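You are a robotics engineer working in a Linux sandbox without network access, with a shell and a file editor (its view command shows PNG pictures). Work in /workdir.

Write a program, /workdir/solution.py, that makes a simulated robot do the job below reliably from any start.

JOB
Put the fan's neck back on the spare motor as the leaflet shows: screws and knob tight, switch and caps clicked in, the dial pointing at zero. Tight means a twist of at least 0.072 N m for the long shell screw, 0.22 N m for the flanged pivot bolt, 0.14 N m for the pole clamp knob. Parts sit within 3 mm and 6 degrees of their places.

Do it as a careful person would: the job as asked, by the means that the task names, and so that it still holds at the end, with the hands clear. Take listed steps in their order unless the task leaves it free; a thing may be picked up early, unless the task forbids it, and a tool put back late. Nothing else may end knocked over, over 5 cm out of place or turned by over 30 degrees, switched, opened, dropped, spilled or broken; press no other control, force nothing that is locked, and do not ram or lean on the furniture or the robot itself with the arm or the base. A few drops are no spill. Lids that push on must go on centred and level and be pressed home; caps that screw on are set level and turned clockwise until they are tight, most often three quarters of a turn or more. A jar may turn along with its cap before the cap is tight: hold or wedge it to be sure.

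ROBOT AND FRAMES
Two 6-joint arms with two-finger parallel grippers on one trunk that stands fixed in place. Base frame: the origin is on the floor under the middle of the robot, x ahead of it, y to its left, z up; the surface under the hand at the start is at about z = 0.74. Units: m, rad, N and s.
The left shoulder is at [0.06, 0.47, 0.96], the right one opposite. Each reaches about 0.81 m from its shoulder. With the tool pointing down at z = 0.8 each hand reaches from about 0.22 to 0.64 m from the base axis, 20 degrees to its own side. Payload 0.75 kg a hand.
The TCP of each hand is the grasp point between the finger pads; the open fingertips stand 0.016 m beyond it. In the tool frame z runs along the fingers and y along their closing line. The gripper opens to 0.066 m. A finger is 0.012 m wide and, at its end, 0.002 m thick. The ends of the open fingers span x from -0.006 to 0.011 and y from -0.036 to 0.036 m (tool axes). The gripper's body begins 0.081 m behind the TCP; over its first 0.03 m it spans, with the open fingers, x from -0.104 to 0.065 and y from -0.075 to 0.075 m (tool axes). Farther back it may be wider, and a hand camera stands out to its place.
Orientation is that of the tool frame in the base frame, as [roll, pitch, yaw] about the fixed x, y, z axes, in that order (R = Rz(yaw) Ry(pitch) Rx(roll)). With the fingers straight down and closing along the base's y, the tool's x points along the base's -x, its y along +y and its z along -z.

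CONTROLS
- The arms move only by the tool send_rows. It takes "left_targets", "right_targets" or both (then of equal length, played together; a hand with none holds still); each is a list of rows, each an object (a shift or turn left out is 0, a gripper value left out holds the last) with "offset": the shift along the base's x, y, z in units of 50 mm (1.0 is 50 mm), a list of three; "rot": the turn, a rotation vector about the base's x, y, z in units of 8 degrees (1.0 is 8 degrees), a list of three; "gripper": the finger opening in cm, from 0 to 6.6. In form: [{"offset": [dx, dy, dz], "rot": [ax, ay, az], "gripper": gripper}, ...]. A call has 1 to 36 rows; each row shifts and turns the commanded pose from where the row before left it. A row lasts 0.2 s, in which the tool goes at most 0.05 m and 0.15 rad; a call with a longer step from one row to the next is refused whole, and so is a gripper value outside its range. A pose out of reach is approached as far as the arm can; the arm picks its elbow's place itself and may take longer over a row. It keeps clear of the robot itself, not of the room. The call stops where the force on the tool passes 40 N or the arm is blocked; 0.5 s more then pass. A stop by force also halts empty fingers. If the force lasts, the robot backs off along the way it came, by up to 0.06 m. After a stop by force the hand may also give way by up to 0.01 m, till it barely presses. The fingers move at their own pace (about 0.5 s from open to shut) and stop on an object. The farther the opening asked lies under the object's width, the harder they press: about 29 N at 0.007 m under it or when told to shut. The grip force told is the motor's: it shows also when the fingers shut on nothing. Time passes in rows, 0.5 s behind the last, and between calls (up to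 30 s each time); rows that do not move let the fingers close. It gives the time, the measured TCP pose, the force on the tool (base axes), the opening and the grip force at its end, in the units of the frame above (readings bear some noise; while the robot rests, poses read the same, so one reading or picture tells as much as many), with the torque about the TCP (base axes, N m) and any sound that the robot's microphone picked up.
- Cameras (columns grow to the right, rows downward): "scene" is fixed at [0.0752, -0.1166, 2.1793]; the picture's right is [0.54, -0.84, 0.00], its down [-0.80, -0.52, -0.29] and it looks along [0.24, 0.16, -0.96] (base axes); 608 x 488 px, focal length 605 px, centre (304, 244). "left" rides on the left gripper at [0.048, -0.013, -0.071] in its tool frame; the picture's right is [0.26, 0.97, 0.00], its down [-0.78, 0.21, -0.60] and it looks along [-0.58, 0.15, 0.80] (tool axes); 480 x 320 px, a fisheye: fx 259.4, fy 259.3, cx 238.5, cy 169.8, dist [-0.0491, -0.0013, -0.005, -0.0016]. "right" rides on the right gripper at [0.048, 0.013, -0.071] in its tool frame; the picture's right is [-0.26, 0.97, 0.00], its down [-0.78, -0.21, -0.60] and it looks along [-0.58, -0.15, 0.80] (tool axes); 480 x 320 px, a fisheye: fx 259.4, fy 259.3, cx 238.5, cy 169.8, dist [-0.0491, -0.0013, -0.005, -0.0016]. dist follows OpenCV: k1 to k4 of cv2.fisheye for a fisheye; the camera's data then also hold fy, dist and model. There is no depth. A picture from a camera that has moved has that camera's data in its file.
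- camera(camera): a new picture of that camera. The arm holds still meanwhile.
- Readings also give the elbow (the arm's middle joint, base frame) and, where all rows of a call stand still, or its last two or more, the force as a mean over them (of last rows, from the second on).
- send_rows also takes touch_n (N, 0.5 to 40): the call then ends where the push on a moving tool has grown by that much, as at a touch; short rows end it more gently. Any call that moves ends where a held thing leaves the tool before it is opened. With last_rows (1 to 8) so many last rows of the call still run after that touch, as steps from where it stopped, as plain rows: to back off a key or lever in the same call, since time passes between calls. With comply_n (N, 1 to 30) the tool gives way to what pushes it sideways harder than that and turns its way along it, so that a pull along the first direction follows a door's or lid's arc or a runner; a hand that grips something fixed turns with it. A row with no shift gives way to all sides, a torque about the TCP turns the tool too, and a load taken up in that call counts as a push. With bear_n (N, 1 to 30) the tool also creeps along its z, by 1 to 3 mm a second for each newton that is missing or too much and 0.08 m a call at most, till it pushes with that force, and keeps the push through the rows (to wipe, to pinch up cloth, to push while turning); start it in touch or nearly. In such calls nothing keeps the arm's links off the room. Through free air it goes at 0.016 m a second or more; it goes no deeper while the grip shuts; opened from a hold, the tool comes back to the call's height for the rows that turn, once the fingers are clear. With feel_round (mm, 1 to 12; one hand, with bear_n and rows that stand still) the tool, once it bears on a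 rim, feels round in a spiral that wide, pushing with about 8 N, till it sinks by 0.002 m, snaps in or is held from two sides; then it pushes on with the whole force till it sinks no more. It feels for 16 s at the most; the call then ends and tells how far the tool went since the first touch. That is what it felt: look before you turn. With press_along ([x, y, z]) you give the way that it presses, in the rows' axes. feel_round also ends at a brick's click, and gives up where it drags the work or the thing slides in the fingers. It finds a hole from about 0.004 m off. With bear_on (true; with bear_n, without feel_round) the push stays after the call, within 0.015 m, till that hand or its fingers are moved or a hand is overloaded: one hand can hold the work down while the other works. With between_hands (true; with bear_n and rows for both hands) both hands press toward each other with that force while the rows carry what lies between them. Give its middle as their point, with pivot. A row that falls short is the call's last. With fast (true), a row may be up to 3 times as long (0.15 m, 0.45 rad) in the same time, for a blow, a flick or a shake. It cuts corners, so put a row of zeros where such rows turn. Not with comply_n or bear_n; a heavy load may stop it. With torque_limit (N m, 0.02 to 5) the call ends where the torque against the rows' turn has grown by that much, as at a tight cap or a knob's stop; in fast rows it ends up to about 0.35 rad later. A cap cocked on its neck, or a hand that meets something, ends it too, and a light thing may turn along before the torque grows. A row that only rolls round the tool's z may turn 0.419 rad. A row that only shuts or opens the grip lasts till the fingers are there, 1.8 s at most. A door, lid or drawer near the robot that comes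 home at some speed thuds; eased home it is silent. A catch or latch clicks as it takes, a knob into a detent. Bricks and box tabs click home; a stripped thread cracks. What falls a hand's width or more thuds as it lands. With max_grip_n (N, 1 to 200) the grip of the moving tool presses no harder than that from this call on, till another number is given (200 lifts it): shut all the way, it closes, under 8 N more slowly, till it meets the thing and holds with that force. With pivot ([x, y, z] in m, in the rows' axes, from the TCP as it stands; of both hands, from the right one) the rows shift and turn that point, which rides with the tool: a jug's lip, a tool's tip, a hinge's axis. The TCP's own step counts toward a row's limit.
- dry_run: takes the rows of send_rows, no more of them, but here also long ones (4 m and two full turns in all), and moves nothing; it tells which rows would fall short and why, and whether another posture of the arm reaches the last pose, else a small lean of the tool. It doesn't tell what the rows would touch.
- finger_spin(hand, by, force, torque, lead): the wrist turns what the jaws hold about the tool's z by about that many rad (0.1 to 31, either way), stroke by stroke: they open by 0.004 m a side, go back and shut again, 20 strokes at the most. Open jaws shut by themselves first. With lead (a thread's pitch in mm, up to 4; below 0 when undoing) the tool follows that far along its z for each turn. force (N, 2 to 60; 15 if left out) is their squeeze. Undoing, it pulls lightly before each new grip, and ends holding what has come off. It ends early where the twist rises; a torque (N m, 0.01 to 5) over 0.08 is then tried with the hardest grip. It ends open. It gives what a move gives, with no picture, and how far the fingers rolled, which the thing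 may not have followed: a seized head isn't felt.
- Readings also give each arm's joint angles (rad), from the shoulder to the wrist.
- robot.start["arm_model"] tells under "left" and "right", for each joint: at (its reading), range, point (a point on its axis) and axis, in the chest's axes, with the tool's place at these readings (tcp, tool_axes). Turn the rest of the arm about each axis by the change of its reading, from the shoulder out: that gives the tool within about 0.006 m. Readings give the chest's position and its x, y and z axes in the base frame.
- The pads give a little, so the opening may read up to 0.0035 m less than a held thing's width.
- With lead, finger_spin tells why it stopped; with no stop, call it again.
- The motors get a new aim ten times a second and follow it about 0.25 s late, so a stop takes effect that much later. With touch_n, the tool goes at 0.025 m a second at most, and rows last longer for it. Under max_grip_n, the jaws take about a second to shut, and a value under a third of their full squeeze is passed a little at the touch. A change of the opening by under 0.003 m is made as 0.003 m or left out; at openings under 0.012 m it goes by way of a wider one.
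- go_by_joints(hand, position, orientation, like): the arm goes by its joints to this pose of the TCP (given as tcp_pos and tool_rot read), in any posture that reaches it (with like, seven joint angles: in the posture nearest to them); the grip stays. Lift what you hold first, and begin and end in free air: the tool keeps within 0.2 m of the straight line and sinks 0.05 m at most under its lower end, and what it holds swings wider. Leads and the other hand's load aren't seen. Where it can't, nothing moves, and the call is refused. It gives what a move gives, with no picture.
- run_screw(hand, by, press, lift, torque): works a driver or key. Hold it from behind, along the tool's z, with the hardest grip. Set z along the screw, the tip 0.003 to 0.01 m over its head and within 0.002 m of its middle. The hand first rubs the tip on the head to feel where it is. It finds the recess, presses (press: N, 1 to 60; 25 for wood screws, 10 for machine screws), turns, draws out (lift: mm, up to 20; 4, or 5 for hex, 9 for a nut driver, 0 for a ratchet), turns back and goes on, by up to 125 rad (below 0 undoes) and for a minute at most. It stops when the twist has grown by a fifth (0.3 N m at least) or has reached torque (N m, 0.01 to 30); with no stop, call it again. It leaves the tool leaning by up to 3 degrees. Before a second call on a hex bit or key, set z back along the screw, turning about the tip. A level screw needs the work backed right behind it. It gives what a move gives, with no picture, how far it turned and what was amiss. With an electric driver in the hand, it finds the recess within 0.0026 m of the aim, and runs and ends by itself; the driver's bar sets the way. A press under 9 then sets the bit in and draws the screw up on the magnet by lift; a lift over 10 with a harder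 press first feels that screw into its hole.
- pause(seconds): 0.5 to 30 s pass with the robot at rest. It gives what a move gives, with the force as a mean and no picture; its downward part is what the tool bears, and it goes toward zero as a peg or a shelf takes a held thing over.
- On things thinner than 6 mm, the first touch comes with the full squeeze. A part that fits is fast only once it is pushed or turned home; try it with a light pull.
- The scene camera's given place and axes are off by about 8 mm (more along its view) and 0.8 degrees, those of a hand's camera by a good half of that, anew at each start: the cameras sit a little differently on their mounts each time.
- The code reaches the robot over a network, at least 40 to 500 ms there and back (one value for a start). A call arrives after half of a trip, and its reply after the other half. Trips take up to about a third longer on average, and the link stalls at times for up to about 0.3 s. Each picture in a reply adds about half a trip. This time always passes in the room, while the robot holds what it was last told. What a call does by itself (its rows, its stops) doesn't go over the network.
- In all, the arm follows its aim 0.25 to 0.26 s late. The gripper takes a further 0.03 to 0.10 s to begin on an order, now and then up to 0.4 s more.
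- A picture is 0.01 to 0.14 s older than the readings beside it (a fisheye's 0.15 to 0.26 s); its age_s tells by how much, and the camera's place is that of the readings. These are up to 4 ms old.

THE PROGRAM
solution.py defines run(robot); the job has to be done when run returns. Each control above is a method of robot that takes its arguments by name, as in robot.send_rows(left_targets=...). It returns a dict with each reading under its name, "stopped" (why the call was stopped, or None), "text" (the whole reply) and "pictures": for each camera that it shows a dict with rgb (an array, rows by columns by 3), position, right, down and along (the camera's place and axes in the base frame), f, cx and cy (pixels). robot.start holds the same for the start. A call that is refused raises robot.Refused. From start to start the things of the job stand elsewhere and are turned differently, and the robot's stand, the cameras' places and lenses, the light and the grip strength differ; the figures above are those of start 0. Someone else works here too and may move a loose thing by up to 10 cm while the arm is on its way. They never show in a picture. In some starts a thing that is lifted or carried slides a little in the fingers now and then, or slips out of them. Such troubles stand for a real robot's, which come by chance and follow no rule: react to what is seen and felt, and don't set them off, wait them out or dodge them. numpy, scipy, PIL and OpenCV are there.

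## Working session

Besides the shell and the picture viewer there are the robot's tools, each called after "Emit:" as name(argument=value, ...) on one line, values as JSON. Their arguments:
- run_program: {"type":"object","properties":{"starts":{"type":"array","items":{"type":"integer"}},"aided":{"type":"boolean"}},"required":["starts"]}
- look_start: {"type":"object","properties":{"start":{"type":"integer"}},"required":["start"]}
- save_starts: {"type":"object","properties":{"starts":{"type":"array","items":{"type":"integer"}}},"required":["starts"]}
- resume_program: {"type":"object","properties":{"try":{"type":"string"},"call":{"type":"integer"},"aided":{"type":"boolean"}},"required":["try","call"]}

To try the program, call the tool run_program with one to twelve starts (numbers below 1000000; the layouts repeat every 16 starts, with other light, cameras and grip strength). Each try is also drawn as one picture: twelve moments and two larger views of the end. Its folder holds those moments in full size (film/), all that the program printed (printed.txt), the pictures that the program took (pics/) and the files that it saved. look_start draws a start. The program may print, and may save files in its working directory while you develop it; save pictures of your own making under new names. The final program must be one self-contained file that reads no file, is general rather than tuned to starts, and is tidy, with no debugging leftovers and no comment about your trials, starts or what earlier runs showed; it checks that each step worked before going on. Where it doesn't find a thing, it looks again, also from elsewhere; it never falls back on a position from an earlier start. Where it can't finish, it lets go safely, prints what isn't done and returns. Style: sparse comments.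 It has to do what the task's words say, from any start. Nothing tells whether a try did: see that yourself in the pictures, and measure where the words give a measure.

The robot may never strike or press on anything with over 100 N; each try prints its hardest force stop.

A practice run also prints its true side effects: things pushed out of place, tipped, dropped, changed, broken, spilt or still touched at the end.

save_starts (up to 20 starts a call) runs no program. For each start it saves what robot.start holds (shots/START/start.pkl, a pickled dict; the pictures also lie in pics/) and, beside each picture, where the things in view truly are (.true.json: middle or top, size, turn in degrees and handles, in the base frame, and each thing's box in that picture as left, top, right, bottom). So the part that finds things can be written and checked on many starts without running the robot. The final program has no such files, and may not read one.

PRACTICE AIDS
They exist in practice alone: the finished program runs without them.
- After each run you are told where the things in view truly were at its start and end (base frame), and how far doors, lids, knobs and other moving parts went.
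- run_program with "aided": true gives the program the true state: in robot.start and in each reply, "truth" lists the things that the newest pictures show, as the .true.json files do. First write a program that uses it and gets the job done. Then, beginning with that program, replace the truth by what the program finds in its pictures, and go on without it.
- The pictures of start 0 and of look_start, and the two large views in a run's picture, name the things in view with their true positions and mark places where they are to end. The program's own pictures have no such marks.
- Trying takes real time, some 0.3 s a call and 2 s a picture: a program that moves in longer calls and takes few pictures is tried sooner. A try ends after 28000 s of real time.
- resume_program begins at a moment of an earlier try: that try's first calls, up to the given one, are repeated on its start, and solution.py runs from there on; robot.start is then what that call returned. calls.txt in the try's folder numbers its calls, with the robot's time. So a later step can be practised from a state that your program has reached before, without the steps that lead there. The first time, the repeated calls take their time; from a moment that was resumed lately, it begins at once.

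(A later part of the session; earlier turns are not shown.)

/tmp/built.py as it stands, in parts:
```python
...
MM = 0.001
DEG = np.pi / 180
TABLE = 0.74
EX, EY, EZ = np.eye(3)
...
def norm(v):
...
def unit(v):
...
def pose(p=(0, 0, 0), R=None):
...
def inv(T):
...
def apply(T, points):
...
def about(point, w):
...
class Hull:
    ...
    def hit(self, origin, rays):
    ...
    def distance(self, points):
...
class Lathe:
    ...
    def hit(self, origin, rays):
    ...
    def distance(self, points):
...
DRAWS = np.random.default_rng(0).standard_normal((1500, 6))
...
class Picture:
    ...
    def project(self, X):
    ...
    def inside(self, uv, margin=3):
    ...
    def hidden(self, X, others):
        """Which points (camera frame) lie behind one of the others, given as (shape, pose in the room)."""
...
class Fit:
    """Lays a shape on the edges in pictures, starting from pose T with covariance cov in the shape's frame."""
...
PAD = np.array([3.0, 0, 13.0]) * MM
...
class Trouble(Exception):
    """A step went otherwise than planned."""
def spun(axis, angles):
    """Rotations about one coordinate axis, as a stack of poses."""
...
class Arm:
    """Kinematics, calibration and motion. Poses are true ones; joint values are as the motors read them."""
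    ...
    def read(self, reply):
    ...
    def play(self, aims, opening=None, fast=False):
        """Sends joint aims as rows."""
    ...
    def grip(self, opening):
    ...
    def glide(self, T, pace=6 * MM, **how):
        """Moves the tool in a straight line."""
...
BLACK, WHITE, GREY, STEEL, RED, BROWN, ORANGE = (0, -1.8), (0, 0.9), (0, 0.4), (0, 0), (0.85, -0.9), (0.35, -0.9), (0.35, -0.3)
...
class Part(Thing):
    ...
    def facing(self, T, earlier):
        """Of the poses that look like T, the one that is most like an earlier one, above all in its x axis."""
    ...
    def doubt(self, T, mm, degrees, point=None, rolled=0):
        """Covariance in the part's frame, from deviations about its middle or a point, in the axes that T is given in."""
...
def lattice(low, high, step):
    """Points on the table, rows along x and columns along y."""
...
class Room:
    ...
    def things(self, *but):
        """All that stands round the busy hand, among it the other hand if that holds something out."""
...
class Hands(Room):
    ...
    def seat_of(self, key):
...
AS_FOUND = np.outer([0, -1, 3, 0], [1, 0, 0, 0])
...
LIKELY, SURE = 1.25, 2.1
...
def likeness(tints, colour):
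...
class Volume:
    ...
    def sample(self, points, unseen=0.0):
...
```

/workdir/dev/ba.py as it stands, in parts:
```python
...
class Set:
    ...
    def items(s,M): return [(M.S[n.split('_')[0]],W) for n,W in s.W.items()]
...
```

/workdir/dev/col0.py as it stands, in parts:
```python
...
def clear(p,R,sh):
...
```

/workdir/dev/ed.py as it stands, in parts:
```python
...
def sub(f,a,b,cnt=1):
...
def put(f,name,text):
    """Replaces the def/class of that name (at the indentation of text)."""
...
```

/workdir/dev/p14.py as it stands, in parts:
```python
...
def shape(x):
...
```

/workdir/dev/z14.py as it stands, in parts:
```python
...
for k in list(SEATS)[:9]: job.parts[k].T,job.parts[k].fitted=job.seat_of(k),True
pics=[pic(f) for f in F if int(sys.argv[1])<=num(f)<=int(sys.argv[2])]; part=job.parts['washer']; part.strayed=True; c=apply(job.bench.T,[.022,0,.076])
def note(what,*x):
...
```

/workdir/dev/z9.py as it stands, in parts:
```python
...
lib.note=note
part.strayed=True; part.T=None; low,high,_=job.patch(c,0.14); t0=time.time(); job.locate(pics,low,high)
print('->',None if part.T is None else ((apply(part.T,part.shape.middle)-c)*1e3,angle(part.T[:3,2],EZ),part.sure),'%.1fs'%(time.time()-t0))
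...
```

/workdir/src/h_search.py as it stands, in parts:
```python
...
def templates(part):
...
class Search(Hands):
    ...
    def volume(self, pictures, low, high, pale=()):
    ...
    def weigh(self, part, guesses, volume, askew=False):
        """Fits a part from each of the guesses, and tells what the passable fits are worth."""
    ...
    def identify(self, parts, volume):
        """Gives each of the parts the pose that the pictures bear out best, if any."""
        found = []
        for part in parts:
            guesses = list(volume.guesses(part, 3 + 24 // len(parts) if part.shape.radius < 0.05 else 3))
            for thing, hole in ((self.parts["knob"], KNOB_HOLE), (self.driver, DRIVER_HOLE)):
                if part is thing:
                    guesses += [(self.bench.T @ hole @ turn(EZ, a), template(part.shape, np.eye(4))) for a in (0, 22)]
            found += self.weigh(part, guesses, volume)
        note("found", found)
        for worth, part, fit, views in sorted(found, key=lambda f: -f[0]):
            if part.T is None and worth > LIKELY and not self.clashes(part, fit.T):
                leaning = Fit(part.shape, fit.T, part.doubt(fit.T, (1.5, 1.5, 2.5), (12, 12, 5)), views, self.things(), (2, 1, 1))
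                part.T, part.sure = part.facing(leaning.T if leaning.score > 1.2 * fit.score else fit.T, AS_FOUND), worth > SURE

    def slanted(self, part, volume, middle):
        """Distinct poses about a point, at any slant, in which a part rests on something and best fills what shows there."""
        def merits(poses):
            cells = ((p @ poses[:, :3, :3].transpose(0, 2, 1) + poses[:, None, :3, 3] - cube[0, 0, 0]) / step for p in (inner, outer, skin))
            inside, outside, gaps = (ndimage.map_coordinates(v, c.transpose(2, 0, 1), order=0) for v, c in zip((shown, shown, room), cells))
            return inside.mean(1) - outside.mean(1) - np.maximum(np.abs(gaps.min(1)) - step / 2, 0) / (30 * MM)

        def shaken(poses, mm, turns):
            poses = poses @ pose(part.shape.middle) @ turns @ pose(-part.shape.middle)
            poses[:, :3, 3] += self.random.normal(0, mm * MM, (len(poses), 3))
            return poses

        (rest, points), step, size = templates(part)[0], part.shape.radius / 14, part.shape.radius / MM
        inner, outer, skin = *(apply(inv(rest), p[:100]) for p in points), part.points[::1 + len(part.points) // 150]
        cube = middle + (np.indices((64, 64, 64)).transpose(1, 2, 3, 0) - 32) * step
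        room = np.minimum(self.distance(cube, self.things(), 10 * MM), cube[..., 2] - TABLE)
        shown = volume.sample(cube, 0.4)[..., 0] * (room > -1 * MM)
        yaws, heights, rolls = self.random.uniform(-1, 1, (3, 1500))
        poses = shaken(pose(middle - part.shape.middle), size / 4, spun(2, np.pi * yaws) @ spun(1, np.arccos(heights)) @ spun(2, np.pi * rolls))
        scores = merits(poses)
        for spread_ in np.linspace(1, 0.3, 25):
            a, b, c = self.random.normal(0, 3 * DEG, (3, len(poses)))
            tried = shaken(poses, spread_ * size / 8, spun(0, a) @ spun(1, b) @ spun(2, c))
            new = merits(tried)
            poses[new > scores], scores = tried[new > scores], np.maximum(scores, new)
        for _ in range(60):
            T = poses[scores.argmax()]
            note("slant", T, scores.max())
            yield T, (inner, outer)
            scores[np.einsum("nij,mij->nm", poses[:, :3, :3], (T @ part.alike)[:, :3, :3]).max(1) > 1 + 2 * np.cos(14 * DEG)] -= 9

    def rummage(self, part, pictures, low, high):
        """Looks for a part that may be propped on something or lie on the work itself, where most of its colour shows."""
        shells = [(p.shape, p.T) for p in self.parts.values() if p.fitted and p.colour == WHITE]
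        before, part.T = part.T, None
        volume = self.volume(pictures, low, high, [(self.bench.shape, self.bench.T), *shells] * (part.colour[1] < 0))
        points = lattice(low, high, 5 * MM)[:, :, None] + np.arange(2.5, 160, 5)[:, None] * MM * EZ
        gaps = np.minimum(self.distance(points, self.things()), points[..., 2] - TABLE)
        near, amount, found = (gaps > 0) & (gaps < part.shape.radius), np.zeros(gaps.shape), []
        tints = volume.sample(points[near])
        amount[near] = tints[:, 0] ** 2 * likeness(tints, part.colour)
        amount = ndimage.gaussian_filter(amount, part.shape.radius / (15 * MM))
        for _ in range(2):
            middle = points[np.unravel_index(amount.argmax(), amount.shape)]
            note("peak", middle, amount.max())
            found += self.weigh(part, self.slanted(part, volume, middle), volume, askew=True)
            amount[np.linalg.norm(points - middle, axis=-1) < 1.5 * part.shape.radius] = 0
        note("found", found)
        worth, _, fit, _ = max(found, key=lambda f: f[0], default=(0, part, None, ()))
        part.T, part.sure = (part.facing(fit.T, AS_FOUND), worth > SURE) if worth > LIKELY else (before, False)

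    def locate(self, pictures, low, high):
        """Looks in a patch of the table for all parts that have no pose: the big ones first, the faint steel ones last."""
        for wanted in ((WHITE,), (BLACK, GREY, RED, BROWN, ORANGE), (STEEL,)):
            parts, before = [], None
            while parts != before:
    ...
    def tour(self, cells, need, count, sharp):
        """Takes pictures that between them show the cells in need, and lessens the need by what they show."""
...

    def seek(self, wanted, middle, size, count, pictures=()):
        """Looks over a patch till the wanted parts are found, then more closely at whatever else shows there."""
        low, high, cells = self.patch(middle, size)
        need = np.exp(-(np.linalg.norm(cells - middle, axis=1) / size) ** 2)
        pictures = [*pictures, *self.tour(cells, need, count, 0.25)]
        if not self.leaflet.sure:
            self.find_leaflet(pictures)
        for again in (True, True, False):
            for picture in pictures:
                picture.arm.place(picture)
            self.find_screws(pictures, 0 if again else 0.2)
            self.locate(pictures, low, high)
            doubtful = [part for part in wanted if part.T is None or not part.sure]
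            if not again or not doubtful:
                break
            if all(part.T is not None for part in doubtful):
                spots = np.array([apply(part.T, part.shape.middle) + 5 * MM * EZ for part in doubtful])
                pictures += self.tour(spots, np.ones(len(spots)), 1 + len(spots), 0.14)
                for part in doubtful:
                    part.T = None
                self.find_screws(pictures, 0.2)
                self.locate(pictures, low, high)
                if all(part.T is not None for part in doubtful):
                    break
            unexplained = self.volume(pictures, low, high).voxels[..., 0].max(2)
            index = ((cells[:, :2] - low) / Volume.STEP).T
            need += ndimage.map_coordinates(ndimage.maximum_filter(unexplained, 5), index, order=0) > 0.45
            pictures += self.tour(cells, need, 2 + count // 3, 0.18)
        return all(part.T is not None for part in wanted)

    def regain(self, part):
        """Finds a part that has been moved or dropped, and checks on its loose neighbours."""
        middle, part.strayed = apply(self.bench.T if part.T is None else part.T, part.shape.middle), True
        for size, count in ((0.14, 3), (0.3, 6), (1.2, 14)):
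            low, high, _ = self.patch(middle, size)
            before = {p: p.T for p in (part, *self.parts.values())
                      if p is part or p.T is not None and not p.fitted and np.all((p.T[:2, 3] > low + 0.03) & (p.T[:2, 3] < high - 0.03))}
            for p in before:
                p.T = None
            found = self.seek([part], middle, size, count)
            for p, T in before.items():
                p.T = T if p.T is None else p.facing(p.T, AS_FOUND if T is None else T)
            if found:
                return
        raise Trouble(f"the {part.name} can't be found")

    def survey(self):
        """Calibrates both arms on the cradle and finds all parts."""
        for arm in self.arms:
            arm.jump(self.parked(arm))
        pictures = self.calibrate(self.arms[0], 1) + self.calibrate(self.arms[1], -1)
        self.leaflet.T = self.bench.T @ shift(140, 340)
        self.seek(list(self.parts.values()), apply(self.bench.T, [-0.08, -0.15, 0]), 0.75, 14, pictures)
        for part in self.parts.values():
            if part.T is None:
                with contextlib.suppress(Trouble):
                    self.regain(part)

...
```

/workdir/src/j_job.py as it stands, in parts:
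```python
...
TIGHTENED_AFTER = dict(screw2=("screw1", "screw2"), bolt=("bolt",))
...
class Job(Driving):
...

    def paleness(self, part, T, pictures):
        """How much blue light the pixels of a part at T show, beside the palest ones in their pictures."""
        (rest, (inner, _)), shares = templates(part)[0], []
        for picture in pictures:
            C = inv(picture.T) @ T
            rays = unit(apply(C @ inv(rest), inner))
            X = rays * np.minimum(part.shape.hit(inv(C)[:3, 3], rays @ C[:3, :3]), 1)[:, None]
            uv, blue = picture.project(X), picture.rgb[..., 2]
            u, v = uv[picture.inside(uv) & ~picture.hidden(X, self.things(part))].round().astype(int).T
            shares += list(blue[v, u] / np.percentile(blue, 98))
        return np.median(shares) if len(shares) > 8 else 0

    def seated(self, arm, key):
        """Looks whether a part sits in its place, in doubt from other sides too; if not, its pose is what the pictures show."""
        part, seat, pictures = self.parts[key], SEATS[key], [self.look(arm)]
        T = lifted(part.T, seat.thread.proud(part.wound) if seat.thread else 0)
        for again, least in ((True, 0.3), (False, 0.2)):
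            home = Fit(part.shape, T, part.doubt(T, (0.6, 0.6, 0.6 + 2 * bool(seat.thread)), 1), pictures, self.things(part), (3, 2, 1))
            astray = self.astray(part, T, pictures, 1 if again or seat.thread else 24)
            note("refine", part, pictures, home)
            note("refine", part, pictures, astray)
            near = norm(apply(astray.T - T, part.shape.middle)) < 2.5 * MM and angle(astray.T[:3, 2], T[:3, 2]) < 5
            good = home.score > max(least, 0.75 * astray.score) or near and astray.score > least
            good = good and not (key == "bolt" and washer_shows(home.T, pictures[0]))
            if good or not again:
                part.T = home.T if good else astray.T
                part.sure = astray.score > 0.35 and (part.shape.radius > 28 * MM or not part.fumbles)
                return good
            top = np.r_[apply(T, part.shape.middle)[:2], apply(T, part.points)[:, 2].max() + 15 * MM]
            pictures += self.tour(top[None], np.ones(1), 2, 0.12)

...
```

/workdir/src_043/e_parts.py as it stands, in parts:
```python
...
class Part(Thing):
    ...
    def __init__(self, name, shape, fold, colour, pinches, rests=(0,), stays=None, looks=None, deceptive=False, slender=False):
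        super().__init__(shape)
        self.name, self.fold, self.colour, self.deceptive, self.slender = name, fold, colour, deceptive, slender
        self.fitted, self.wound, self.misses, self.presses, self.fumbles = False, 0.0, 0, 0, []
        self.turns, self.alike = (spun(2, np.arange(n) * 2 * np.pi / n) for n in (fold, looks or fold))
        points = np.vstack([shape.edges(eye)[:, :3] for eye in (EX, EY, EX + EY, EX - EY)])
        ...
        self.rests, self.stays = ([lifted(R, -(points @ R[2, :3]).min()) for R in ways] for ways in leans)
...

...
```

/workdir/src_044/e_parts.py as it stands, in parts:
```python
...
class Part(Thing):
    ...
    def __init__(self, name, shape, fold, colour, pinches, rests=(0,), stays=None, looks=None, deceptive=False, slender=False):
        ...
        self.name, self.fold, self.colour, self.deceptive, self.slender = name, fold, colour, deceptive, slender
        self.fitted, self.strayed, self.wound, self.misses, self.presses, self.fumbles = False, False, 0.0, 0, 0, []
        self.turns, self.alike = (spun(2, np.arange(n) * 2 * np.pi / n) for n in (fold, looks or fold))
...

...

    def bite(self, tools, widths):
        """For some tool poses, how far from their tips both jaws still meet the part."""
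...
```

```bash
cd /workdir/dev; export OMP_NUM_THREADS=1 OPENBLAS_NUM_THREADS=1; cat > /tmp/e1.py <<'EOF'
from ed import *
put('j','paleness','')
put('j','astray','''    def paleness(self, part, T, pictures):
        """How much blue light the pixels of a part at T show, beside the palest ones in their pictures."""
        (rest, (inner, _)), shares = templates(part)[0], []
        for picture in pictures:
            C = inv(picture.T) @ T
            rays = unit(apply(C @ inv(rest), inner))
            X = rays * np.minimum(part.shape.hit(inv(C)[:3, 3], rays @ C[:3, :3]), 1)[:, None]
            uv, blue = picture.project(X), picture.rgb[..., 2]
            u, v = uv[picture.inside(uv) & ~picture.hidden(X, self.things(part))].round().astype(int).T
            shares += list(blue[v, u] / np.percentile(blue, 98))
        return np.median(shares) if len(shares) > 8 else 0

    def recognise(self, part, T, pictures, mm, degrees):
        """A fit about a pose. An empty seat may have a part's outline, so it counts for nothing where a dark part would look pale."""
        fit = Fit(part.shape, T, part.doubt(T, mm, degrees), pictures, self.things(part), (3, 2, 1))
        if part.colour in (BLACK, RED, BROWN) and self.paleness(part, fit.T, pictures) > 0.45:
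            fit.score = 0.0
        return fit

    def astray(self, part, T, pictures, guesses):
        """The best fit of a part that may be off a pose; the more guesses, the farther off it is sought."""
        middle, size = apply(T, part.shape.middle), part.shape.radius / 12
        starts = [T, *(pose(size * (d[:3] * [1, 1, 0.5] + EZ)) @ about(middle, d[3:] * 10 * DEG) @ T for d in DRAWS[1:guesses])]
        return max((self.recognise(part, start, pictures, 3, 6) for start in starts), key=lambda fit: fit.score * fit.count ** 0.3)
''')
sub('j','''home = Fit(part.shape, T, part.doubt(T, (0.6, 0.6, 0.6 + 2 * bool(seat.thread)), 1), pictures, self.things(part), (3, 2, 1))''','''home = self.recognise(part, T, pictures, (0.6, 0.6, 0.6 + 2 * bool(seat.thread)), 1)''')
sub('j','''part.T = home.T if good else astray.T
''','''part.T = home.T if good else astray.T if astray.score > 0.18 else None
''')
sub('j','''            top = np.r_[apply(T, part.shape.middle)[:2], apply(T, part.points)[:, 2].max() + 15 * MM]
            pictures += self.tour(top[None], np.ones(1), 2, 0.12)''','''            pictures += self.tour(part.over(T, 15 * MM)[None], np.ones(1), 2, 0.12)''')
sub('e','''    def bite(self''','''    def over(self, T, height):
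        """The point that lies a height over its top."""
        return np.r_[apply(T, self.shape.middle)[:2], apply(T, self.points)[:, 2].max() + height]

    def bite(self''')
sub('h','spots = np.array([apply(part.T, part.shape.middle) + 5 * MM * EZ for part in doubtful])','spots = np.array([part.over(part.T, 4 * MM) for part in doubtful])')
sub('e','''self.fitted, self.strayed, self.wound, self.misses, self.presses, self.fumbles = False, False, 0.0''','''self.fitted, self.wound, self.misses, self.presses, self.fumbles = False, 0.0''')
sub('h','''        middle, part.strayed = apply(self.bench.T if part.T is None else part.T, part.shape.middle), True''','''        middle = apply(self.seat_of("lower") if part.T is None else part.T, part.shape.middle)''')
put('h','locate','''    def locate(self, pictures, low, high, strayed=None):
        """Looks in a patch of the table for all parts that have no pose: the big ones first, the faint steel ones last."""
        for wanted in ((WHITE,), (BLACK, GREY, RED, BROWN, ORANGE), (STEEL,)):
            parts, before = [], None
            while parts != before:
                before, parts = parts, [p for p in (*self.parts.values(), self.driver) if p.T is None and p.colour in wanted]
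                if parts and parts != before:
                    self.identify(parts, self.volume(pictures, low, high))
        if strayed and (strayed.T is None or not strayed.sure):
            self.rummage(strayed, pictures, low, high)
''')
sub('h','def seek(self, wanted, middle, size, count, pictures=()):\n        """Looks over a patch till the wanted parts are found, then more closely at whatever else shows there."""\n',
 'def seek(self, middle, size, count, pictures=(), strayed=None):\n        """Looks over a patch till all parts are found, or one that has strayed, and more closely at whatever else shows there."""\n        wanted = [strayed] if strayed else self.parts.values()\n')
sub('h','self.locate(pictures, low, high)','self.locate(pictures, low, high, strayed)',0)
sub('h','self.seek([part], middle, size, count)','self.seek(middle, size, count, strayed=part)')
sub('h','self.seek(list(self.parts.values()), apply','self.seek(apply')
sub('h','''            found += self.weigh(part, self.slanted(part, volume, middle), volume, askew=True)
''','''            found += self.weigh(part, self.slanted(part, volume, middle), volume, askew=True)
''')
sub('h','''        note("found", found)
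        worth, _, fit, _ = max(''','''        for _ in range(2):
            found.sort(key=lambda f: -f[0])
            found += self.weigh(part, [(fit.T, points) for _, _, fit, _ in found[:6]], volume, askew=True)
        note("found", found)
        worth, _, fit, _ = max(''')
EOF
PYTHONPATH=.:$PYTHONPATH python /tmp/e1.py; grep -n "def templates" -B3 -A6 ../src/h_search.py; grep -n "templates(\|template(" ../src/*.py
```

```text
41-
42-
43-@functools.cache
44:def templates(part):
45-    rests = [pose(apply(rest, part.shape.middle) * [-1, -1, 0]) @ rest for rest in part.rests]
46-    return [(rest, template(part.shape, rest)) for rest in rests]
47-
48-
49-class Volume:
50-    """Voxels over the table, with the share to which pictures show something there, its redness and its brightness."""
../src/h_search.py:29:def template(shape, rest):
../src/h_search.py:44:def templates(part):
../src/h_search.py:46:    return [(rest, template(part.shape, rest)) for rest in rests]
../src/h_search.py:101:        for rest, points in templates(part) if len(self.places) else ():
../src/h_search.py:183:                    guesses += [(self.bench.T @ hole @ turn(EZ, a), template(part.shape, np.eye(4))) for a in (0, 22)]
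../src/h_search.py:203:        (rest, points), step, size = templates(part)[0], part.shape.radius / 14, part.shape.radius / MM
../src/j_job.py:64:        (rest, (inner, _)), shares = templates(part)[0], []
```

```bash
cd /workdir/dev; export OMP_NUM_THREADS=1 OPENBLAS_NUM_THREADS=1; cat > /tmp/e1.py <<'EOF'
from ed import *
sub('h','''class Volume:''','''def stencil(part):
    """A template in the part's own frame."""
    rest, points = templates(part)[0]
    return [apply(inv(rest), p) for p in points]


class Volume:''')
sub('j','''        (rest, (inner, _)), shares = templates(part)[0], []
''','''        shares = []
''')
sub('j','rays = unit(apply(C @ inv(rest), inner))','rays = unit(apply(C, stencil(part)[0]))')
put('h','slanted','''    def slanted(self, part, volume, middle):
        """Distinct poses about a point, at any slant, in which a part rests on something and best fills what shows there."""
        def merits(poses):
            cells = ((p @ poses[:, :3, :3].transpose(0, 2, 1) + poses[:, None, :3, 3] - cube[0, 0, 0]) / step for p in points)
            inside, outside, gaps = (ndimage.map_coordinates(v, c.transpose(2, 0, 1), order=0) for v, c in zip((shown, shown, room), cells))
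            return inside.mean(1) - outside.mean(1) - np.maximum(np.abs(gaps.min(1)) - step / 2, 0) / (30 * MM)

        def shaken(poses, share, turns):
            poses = poses @ pose(part.shape.middle) @ turns @ pose(-part.shape.middle)
            poses[:, :3, 3] += self.random.normal(0, share * part.shape.radius, (len(poses), 3))
            return poses

        points, step = [*(p[:100] for p in stencil(part)), part.points[::1 + len(part.points) // 150]], part.shape.radius / 14
        cube = middle + (np.indices((64, 64, 64)).transpose(1, 2, 3, 0) - 32) * step
        room = np.minimum(self.distance(cube, self.things(), 10 * MM), cube[..., 2] - TABLE)
        shown = volume.sample(cube, 0.4)[..., 0] * (room > -1 * MM)
        yaws, heights, rolls = self.random.uniform(-1, 1, (3, 1500))
        poses = shaken(pose(middle - part.shape.middle), 0.25, spun(2, np.pi * yaws) @ spun(1, np.arccos(heights)) @ spun(2, np.pi * rolls))
        scores = merits(poses)
        for share in np.linspace(0.12, 0.04, 25):
            a, b, c = self.random.normal(0, 3 * DEG, (3, len(poses)))
            tried = shaken(poses, share, spun(0, a) @ spun(1, b) @ spun(2, c))
            new = merits(tried)
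            poses[new > scores], scores = tried[new > scores], np.maximum(scores, new)
        for _ in range(60):
            T = poses[scores.argmax()]
            yield T
            scores[np.einsum("nij,mij->nm", poses[:, :3, :3], (T @ part.alike)[:, :3, :3]).max(1) > 1 + 2 * np.cos(14 * DEG)] -= 9
''')
put('h','rummage','''    def rummage(self, part, pictures, low, high):
        """Looks for a part that may be propped on something or lie on the work itself, where most of its colour shows."""
        shells = [(p.shape, p.T) for p in self.parts.values() if p.fitted and p.colour == WHITE]
        before, part.T = part.T, None
        volume = self.volume(pictures, low, high, [(self.bench.shape, self.bench.T), *shells] * (part.colour[1] < 0))
        points = lattice(low, high, 5 * MM)[:, :, None] + np.arange(2.5, 160, 5)[:, None] * MM * EZ
        gaps = np.minimum(self.distance(points, self.things()), points[..., 2] - TABLE)
        near, amount, guesses, found = (gaps > 0) & (gaps < part.shape.radius), np.zeros(gaps.shape), [], []
        tints = volume.sample(points[near])
        amount[near] = tints[:, 0] ** 2 * likeness(tints, part.colour)
        amount = ndimage.gaussian_filter(amount, part.shape.radius / (15 * MM))
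        for _ in range(2):
            middle = points[np.unravel_index(amount.argmax(), amount.shape)]
            note("peak", middle, amount.max())
            guesses += self.slanted(part, volume, middle)
            amount[np.linalg.norm(points - middle, axis=-1) < 1.5 * part.shape.radius] = 0
        for _ in range(4):
            found = sorted([*found, *self.weigh(part, zip(guesses, itertools.repeat(stencil(part))), volume, askew=True)], key=lambda f: -f[0])
            guesses = [fit.T for _, _, fit, _ in found[:6]]
        note("found", found)
        note("rummaged", [round(f[0], 2) for f in found[:3]])
        worth = found[0][0] if found else 0
        part.T, part.sure = (part.facing(guesses[0], AS_FOUND), worth > SURE) if worth > LIKELY else (before, False)
''')
EOF
PYTHONPATH=.:$PYTHONPATH python /tmp/e1.py; sed -i 's/part.strayed=True; //; s/job.locate(pics,low,high)/job.locate(pics,low,high,part)/' z9.py z14.py; (python z14.py 1017 1040 > /tmp/z14.txt) & python z9.py 043_start206 terminal switch 238 275 | grep -v guess | tail -8; wait; cat /tmp/z14.txt;  python z9.py 043_start206 terminal switch 205 229 | grep -v guess | tail -12
```

```text
  switch worth 2.31 score 0.45 n 953 tilt 117 [ 1.25  0.27 -0.48]
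  switch worth 2.31 score 0.45 n 953 tilt 117 [ 1.25  0.27 -0.48]
  switch worth 2.31 score 0.45 n 953 tilt 117 [ 1.25  0.27 -0.48]
  switch worth 2.28 score 0.45 n 952 tilt 117 [ 1.25  0.27 -0.49]
  switch worth 2.26 score 0.45 n 954 tilt 117 [ 1.36  0.22 -0.56]
  switch worth 2.26 score 0.45 n 954 tilt 117 [ 1.36  0.22 -0.56]
-> (array([ 1.25,  0.27, -0.48]), np.float64(116.95288876288026), np.True_) 18.9s
route 3.544220366298766 right True (np.float64(36.25168825060082), np.float64(16.422964213374048), np.float64(0.04015848639943736)) 8.493220329284668
peak [-6.99  0.51  6.5 ] 0.11538040835065692
peak [ -1.99 -14.49 -18.5 ] 0.014591308827245845
  washer worth 1.74 score 0.41 n 312 tilt 72 [-2.59  2.85 -5.63]
  washer worth 1.72 score 0.42 n 285 tilt 71 [-2.56  2.79 -5.55]
  washer worth 1.62 score 0.43 n 291 tilt 110 [-2.55  2.79 -5.02]
  washer worth 1.61 score 0.40 n 305 tilt 67 [-1.91  2.88 -5.1 ]
  washer worth 1.55 score 0.38 n 303 tilt 68 [-2.04  2.74 -5.23]
7 16.320310831069946 True False
route 5.299495711981582 left True (np.float64(20.144188099528066), np.float64(10.01296717058333), np.float64(0.03510670012735288))
  switch worth 1.66 score 0.22 n 891 tilt 91 [-0.07 -3.92 -1.15]
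  switch worth 1.21 score 0.17 n 645 tilt 90 [25.14 18.63 -1.05]
peak [15.  10.   6.5] 0.32080913628547814
peak [10.   5.  61.5] 0.025428605401163443
  switch worth 1.77 score 0.37 n 798 tilt 108 [ 0.91  0.01 -0.76]
  switch worth 1.76 score 0.36 n 816 tilt 108 [ 0.95 -0.01 -0.7 ]
  switch worth 1.74 score 0.34 n 539 tilt 27 [11.71  3.15 21.27]
  switch worth 1.56 score 0.33 n 810 tilt 113 [ 1.15  1.84 -0.66]
  switch worth 1.56 score 0.33 n 810 tilt 113 [ 1.15  1.84 -0.66]
  switch worth 1.50 score 0.30 n 620 tilt 29 [12.53  3.16 17.74]
-> (array([ 0.91,  0.01, -0.76]), np.float64(108.35859980333612), np.False_) 11.1s
route 3.0375064377938368 right True (np.float64(35.983613031482676), np.float64(15.512514976535575), np.float64(0.034628463188080036)) 7.783684730529785
```

```bash
cd /workdir/dev; export OMP_NUM_THREADS=1 OPENBLAS_NUM_THREADS=1; timeout 100 python z8.py 2>&1 | tail -30 | cut -c1-170
```

```text
041_start178 L2 moved 0 | 
041_start179 L3 moved 0 | 
041_start180 L4 moved 0 | drop@526(968s) row 4 after 523 gripped
041_start188 L12 moved 4 | washer@810(1181s) row 3 after 809 gripped | washer?
041_start189 L13 moved 0 | upper@314(481s) row 5 after 313 grasp
041_start229 L5 moved 0 | 
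042_start183 L7 moved 4 | lower@138(231s) row 5 after 137 gripped | lower@167(282s) row 12 after 166 grasp
042_start184 L8 moved 1 | 
042_start185 L9 moved 0 | upper@379(570s) row 4 after 378 gripped
042_start186 L10 moved 0 | washer@939(1242s) row 1 after 936 settled
042_start187 L11 moved 0 | 
042_start190 L14 moved 0 | switch@252(378s) row 4 after 251 grasp | bolt@1318(1699s) row 1 after 1316 settled
042_start191 L15 moved 0 | 
042_start192 L0 moved 0 | 
042_start194 L2 moved 0 | 
042_start195 L3 moved 0 | bolt@928(1345s) row 2 after 921 settled
042_start204 L12 moved 1 | 
042_start220 L12 moved 0 | lower@119(268s) row 3 after 118 grasp
043_start193 L1 moved 1 | 
043_start198 L6 moved 1 | 
043_start199 L7 moved 0 | 
043_start202 L10 moved 0 | 
043_start205 L13 moved 1 | 
043_start206 L14 moved 0 | switch@204(347s) row 7 after 203 gripped
043_start211 L3 moved 1 | 
043_start222 L14 moved 0 | bolt@985(1522s) row 3 after 984 gripped
043_start227 L3 moved 0 | 
043_start236 L12 moved 0 | washer@951(1356s) row 12 after 950 grasp
043_start245 L5 moved 1 | 
043_start252 L12 moved 0 | sleeve@371(619s) row 6 after 370 gripped
```

```bash
cd /workdir/dev; export OMP_NUM_THREADS=1 OPENBLAS_NUM_THREADS=1; cat >> m_job.py <<'EOF'
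def _dropper():
    follow,settle=Arm.follow,Arm.settle
    def due(arm,mode):
        if arm.held is None or JOB is None: return None
        key=[k for k,p in dict(JOB.parts,driver=JOB.driver).items() if p is arm.held][0]; d=CFG.get('drops',{}).get(key)
        return (key,d[1]) if d and d[0]==mode else None
    def let_go(arm,key,path=None):
        w=arm.width; del CFG['drops'][key]; say('DROP',key,(apply(inv(JOB.bench.T)@arm.tool,PAD))*1000)
        if path: follow(arm,path,w+0.012,free=False)
        else: arm.grip(w+0.012)
        arm.play([arm.aim]*2); arm.grip(0); raise Trouble('dropped on purpose')
    def new_follow(arm,path,*a,**k):
        import sys
        caller=sys._getframe(1).f_code.co_name; d=due(arm,'travel' if caller=='travel' else 'lift')
        if d and len(path)>2:
            n=int(np.clip(round(d[1]*len(path)),1,len(path)-1)); follow(arm,path[:n],free=False); let_go(arm,d[0],path[n:n+1])
        return follow(arm,path,*a,**k)
    def new_settle(arm,*a,**k):
        d=due(arm,'down')
        if d:
            arm.glide(pose(np.array([*d[1],4])*MM)@arm.tool); let_go(arm,d[0])
        return settle(arm,*a,**k)
    Arm.follow,Arm.settle=new_follow,new_settle
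_dropper()
if CFG.get('nodrive'): TIGHTENED_AFTER.clear()
EOF
cat > /tmp/plan.py <<'EOF'
import random
random.seed(5)
keys='ring lower switch terminal capacitor sleeve upper screw1 screw2 washer bolt bush cap knob dial'.split()
starts=[400,401,402,403,404,406,407,409,410,412,413,414]
pool=[(k,m) for k in keys for m in('lift','travel','travel2','down')]
random.shuffle(pool)
by={s:dict(drops={}) for s in starts}
for k,m in pool:
    c=[s for s in starts if k not in by[s]['drops']]; s=min(c,key=lambda s:(len(by[s]['drops']),random.random()))
    f={'lift':round(random.uniform(.5,.95),2),'travel':round(random.uniform(.1,.5),2),'travel2':round(random.uniform(.5,.85),2),'down':(random.randint(-3,3),random.randint(-3,3))}[m]
    by[s]['drops'][k]=(m.rstrip('2'),f)
print(repr(dict(limit=12000,calls=900,nodrive=True,by=by)))
EOF
python /tmp/plan.py > /tmp/cfg45.txt; cat /tmp/cfg45.txt | fold -w 200; cat smoke.py | head -30
```

```text
{'limit': 12000, 'calls': 900, 'nodrive': True, 'by': {400: {'drops': {'switch': ('down', (-2, 1)), 'screw2': ('lift', 0.94), 'upper': ('down', (-3, 2)), 'screw1': ('travel', 0.84), 'cap': ('travel', 
0.83)}}, 401: {'drops': {'switch': ('lift', 0.63), 'sleeve': ('lift', 0.77), 'lower': ('travel', 0.18), 'knob': ('lift', 0.89), 'screw1': ('travel', 0.44)}}, 402: {'drops': {'knob': ('down', (0, -1)),
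 'washer': ('travel', 0.5), 'upper': ('travel', 0.64), 'lower': ('travel', 0.56), 'ring': ('travel', 0.39)}}, 403: {'drops': {'upper': ('travel', 0.31), 'capacitor': ('travel', 0.75), 'ring': ('lift',
 0.51), 'cap': ('down', (-1, -3)), 'knob': ('travel', 0.44)}}, 404: {'drops': {'bolt': ('travel', 0.63), 'capacitor': ('down', (1, 1)), 'terminal': ('lift', 0.84), 'washer': ('lift', 0.57), 'bush': ('
lift', 0.54)}}, 406: {'drops': {'cap': ('travel', 0.35), 'dial': ('travel', 0.68), 'bolt': ('lift', 0.51), 'switch': ('travel', 0.76), 'capacitor': ('lift', 0.71)}}, 407: {'drops': {'switch': ('travel
', 0.38), 'terminal': ('travel', 0.73), 'bush': ('travel', 0.66), 'upper': ('lift', 0.78), 'bolt': ('travel', 0.38)}}, 409: {'drops': {'knob': ('travel', 0.62), 'bush': ('travel', 0.36), 'cap': ('lift
', 0.92), 'screw2': ('travel', 0.6), 'washer': ('down', (-3, -3))}}, 410: {'drops': {'washer': ('travel', 0.49), 'sleeve': ('travel', 0.21), 'dial': ('down', (-2, 2)), 'lower': ('down', (3, 2)), 'scre
w2': ('travel', 0.2)}}, 412: {'drops': {'bolt': ('down', (-1, -2)), 'dial': ('lift', 0.72), 'screw1': ('lift', 0.79), 'terminal': ('down', (2, -3)), 'sleeve': ('travel', 0.56)}}, 413: {'drops': {'scre
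w1': ('down', (-3, -2)), 'lower': ('lift', 0.79), 'terminal': ('travel', 0.45), 'ring': ('down', (-2, -3)), 'bush': ('down', (3, 0))}}, 414: {'drops': {'screw2': ('down', (-2, -3)), 'ring': ('travel',
 0.54), 'capacitor': ('travel', 0.24), 'sleeve': ('down', (1, 3)), 'dial': ('travel', 0.26)}}}}
import lib,traceback
from lib import *
job,P=world('034_start78','screw2'); d=[r for n,name,k,r in calls('034_start69') if name=='camera'][-1]['pictures']['left']; N=[0]
class R(Stub):
    def camera(s,camera): return {'pictures':{camera:d}}
    def send_rows(s,**k):
        for side in('left','right'):
            for r in k.get(side+'_targets',[]):
                if 'gripper' in r: job.arms[side=='right'].width=max(r['gripper']/100,W[0])
    def go_by_joints(s,**k): pass
W=[.008]
def mv(a,aim,reply,mend=True): a.aim=aim; a.q=aim-(a.aim_for(aim,a.way)-aim); a.force=np.zeros(3); N[0]+=1
Arm.moved=mv; job.robot=R(job.robot.start)
for a in job.arms: a.robot=job.robot; a.q=job.parked(a); a.aim=a.q; a.held=None
class F: score=.5; count=100
job.refine=lambda *a,**k:F; job.check_grasp=lambda *a:None; job.sight_bench=lambda p:None
job.seated=lambda *a:True
for w,f in ((.008,lambda:job.mount('screw2')),(.008,lambda:job.twirl('screw2')),(.027,lambda:job.drive('screw2')),(.027,job.stow_driver),(.02,lambda:job.mount('washer')),(.02,lambda:job.drive('bolt')),(.02,job.clear_hands),(.03,lambda:job.twirl('knob'))):
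    W[0]=w; n=N[0]
    try: print(f(),N[0]-n)
    except Trouble as e: print('Trouble',e,N[0]-n)
```

```bash
cd /workdir/dev; export OMP_NUM_THREADS=1 OPENBLAS_NUM_THREADS=1; timeout 500 python smoke.py 2>&1 | tail -12; python mk.py m_job.py "$(cat /tmp/cfg45.txt)"; python -c "
import ast;ast.parse(open('/workdir/solution.py').read())"; rm -rf ../src_045; cp -r ../src ../src_045; python unused.py /tmp/built.py; awk 'length>150{print FILENAME": "FNR}' ../src/*.py
```

```text
True 141
True 70
Trouble the right shell screw doesn't get tight 276
True 25
False 21
Trouble the pivot bolt doesn't get tight 509
None 27
Trouble the clamp knob doesn't get tight 365
local edges {'eye'}
unused __add__
attrs set()
never passed visible apart
never passed settle tries
never passed trim within
never passed showing count
never passed viewpoints count
never passed move_aside obstacles
2693 lines; longest 148
```

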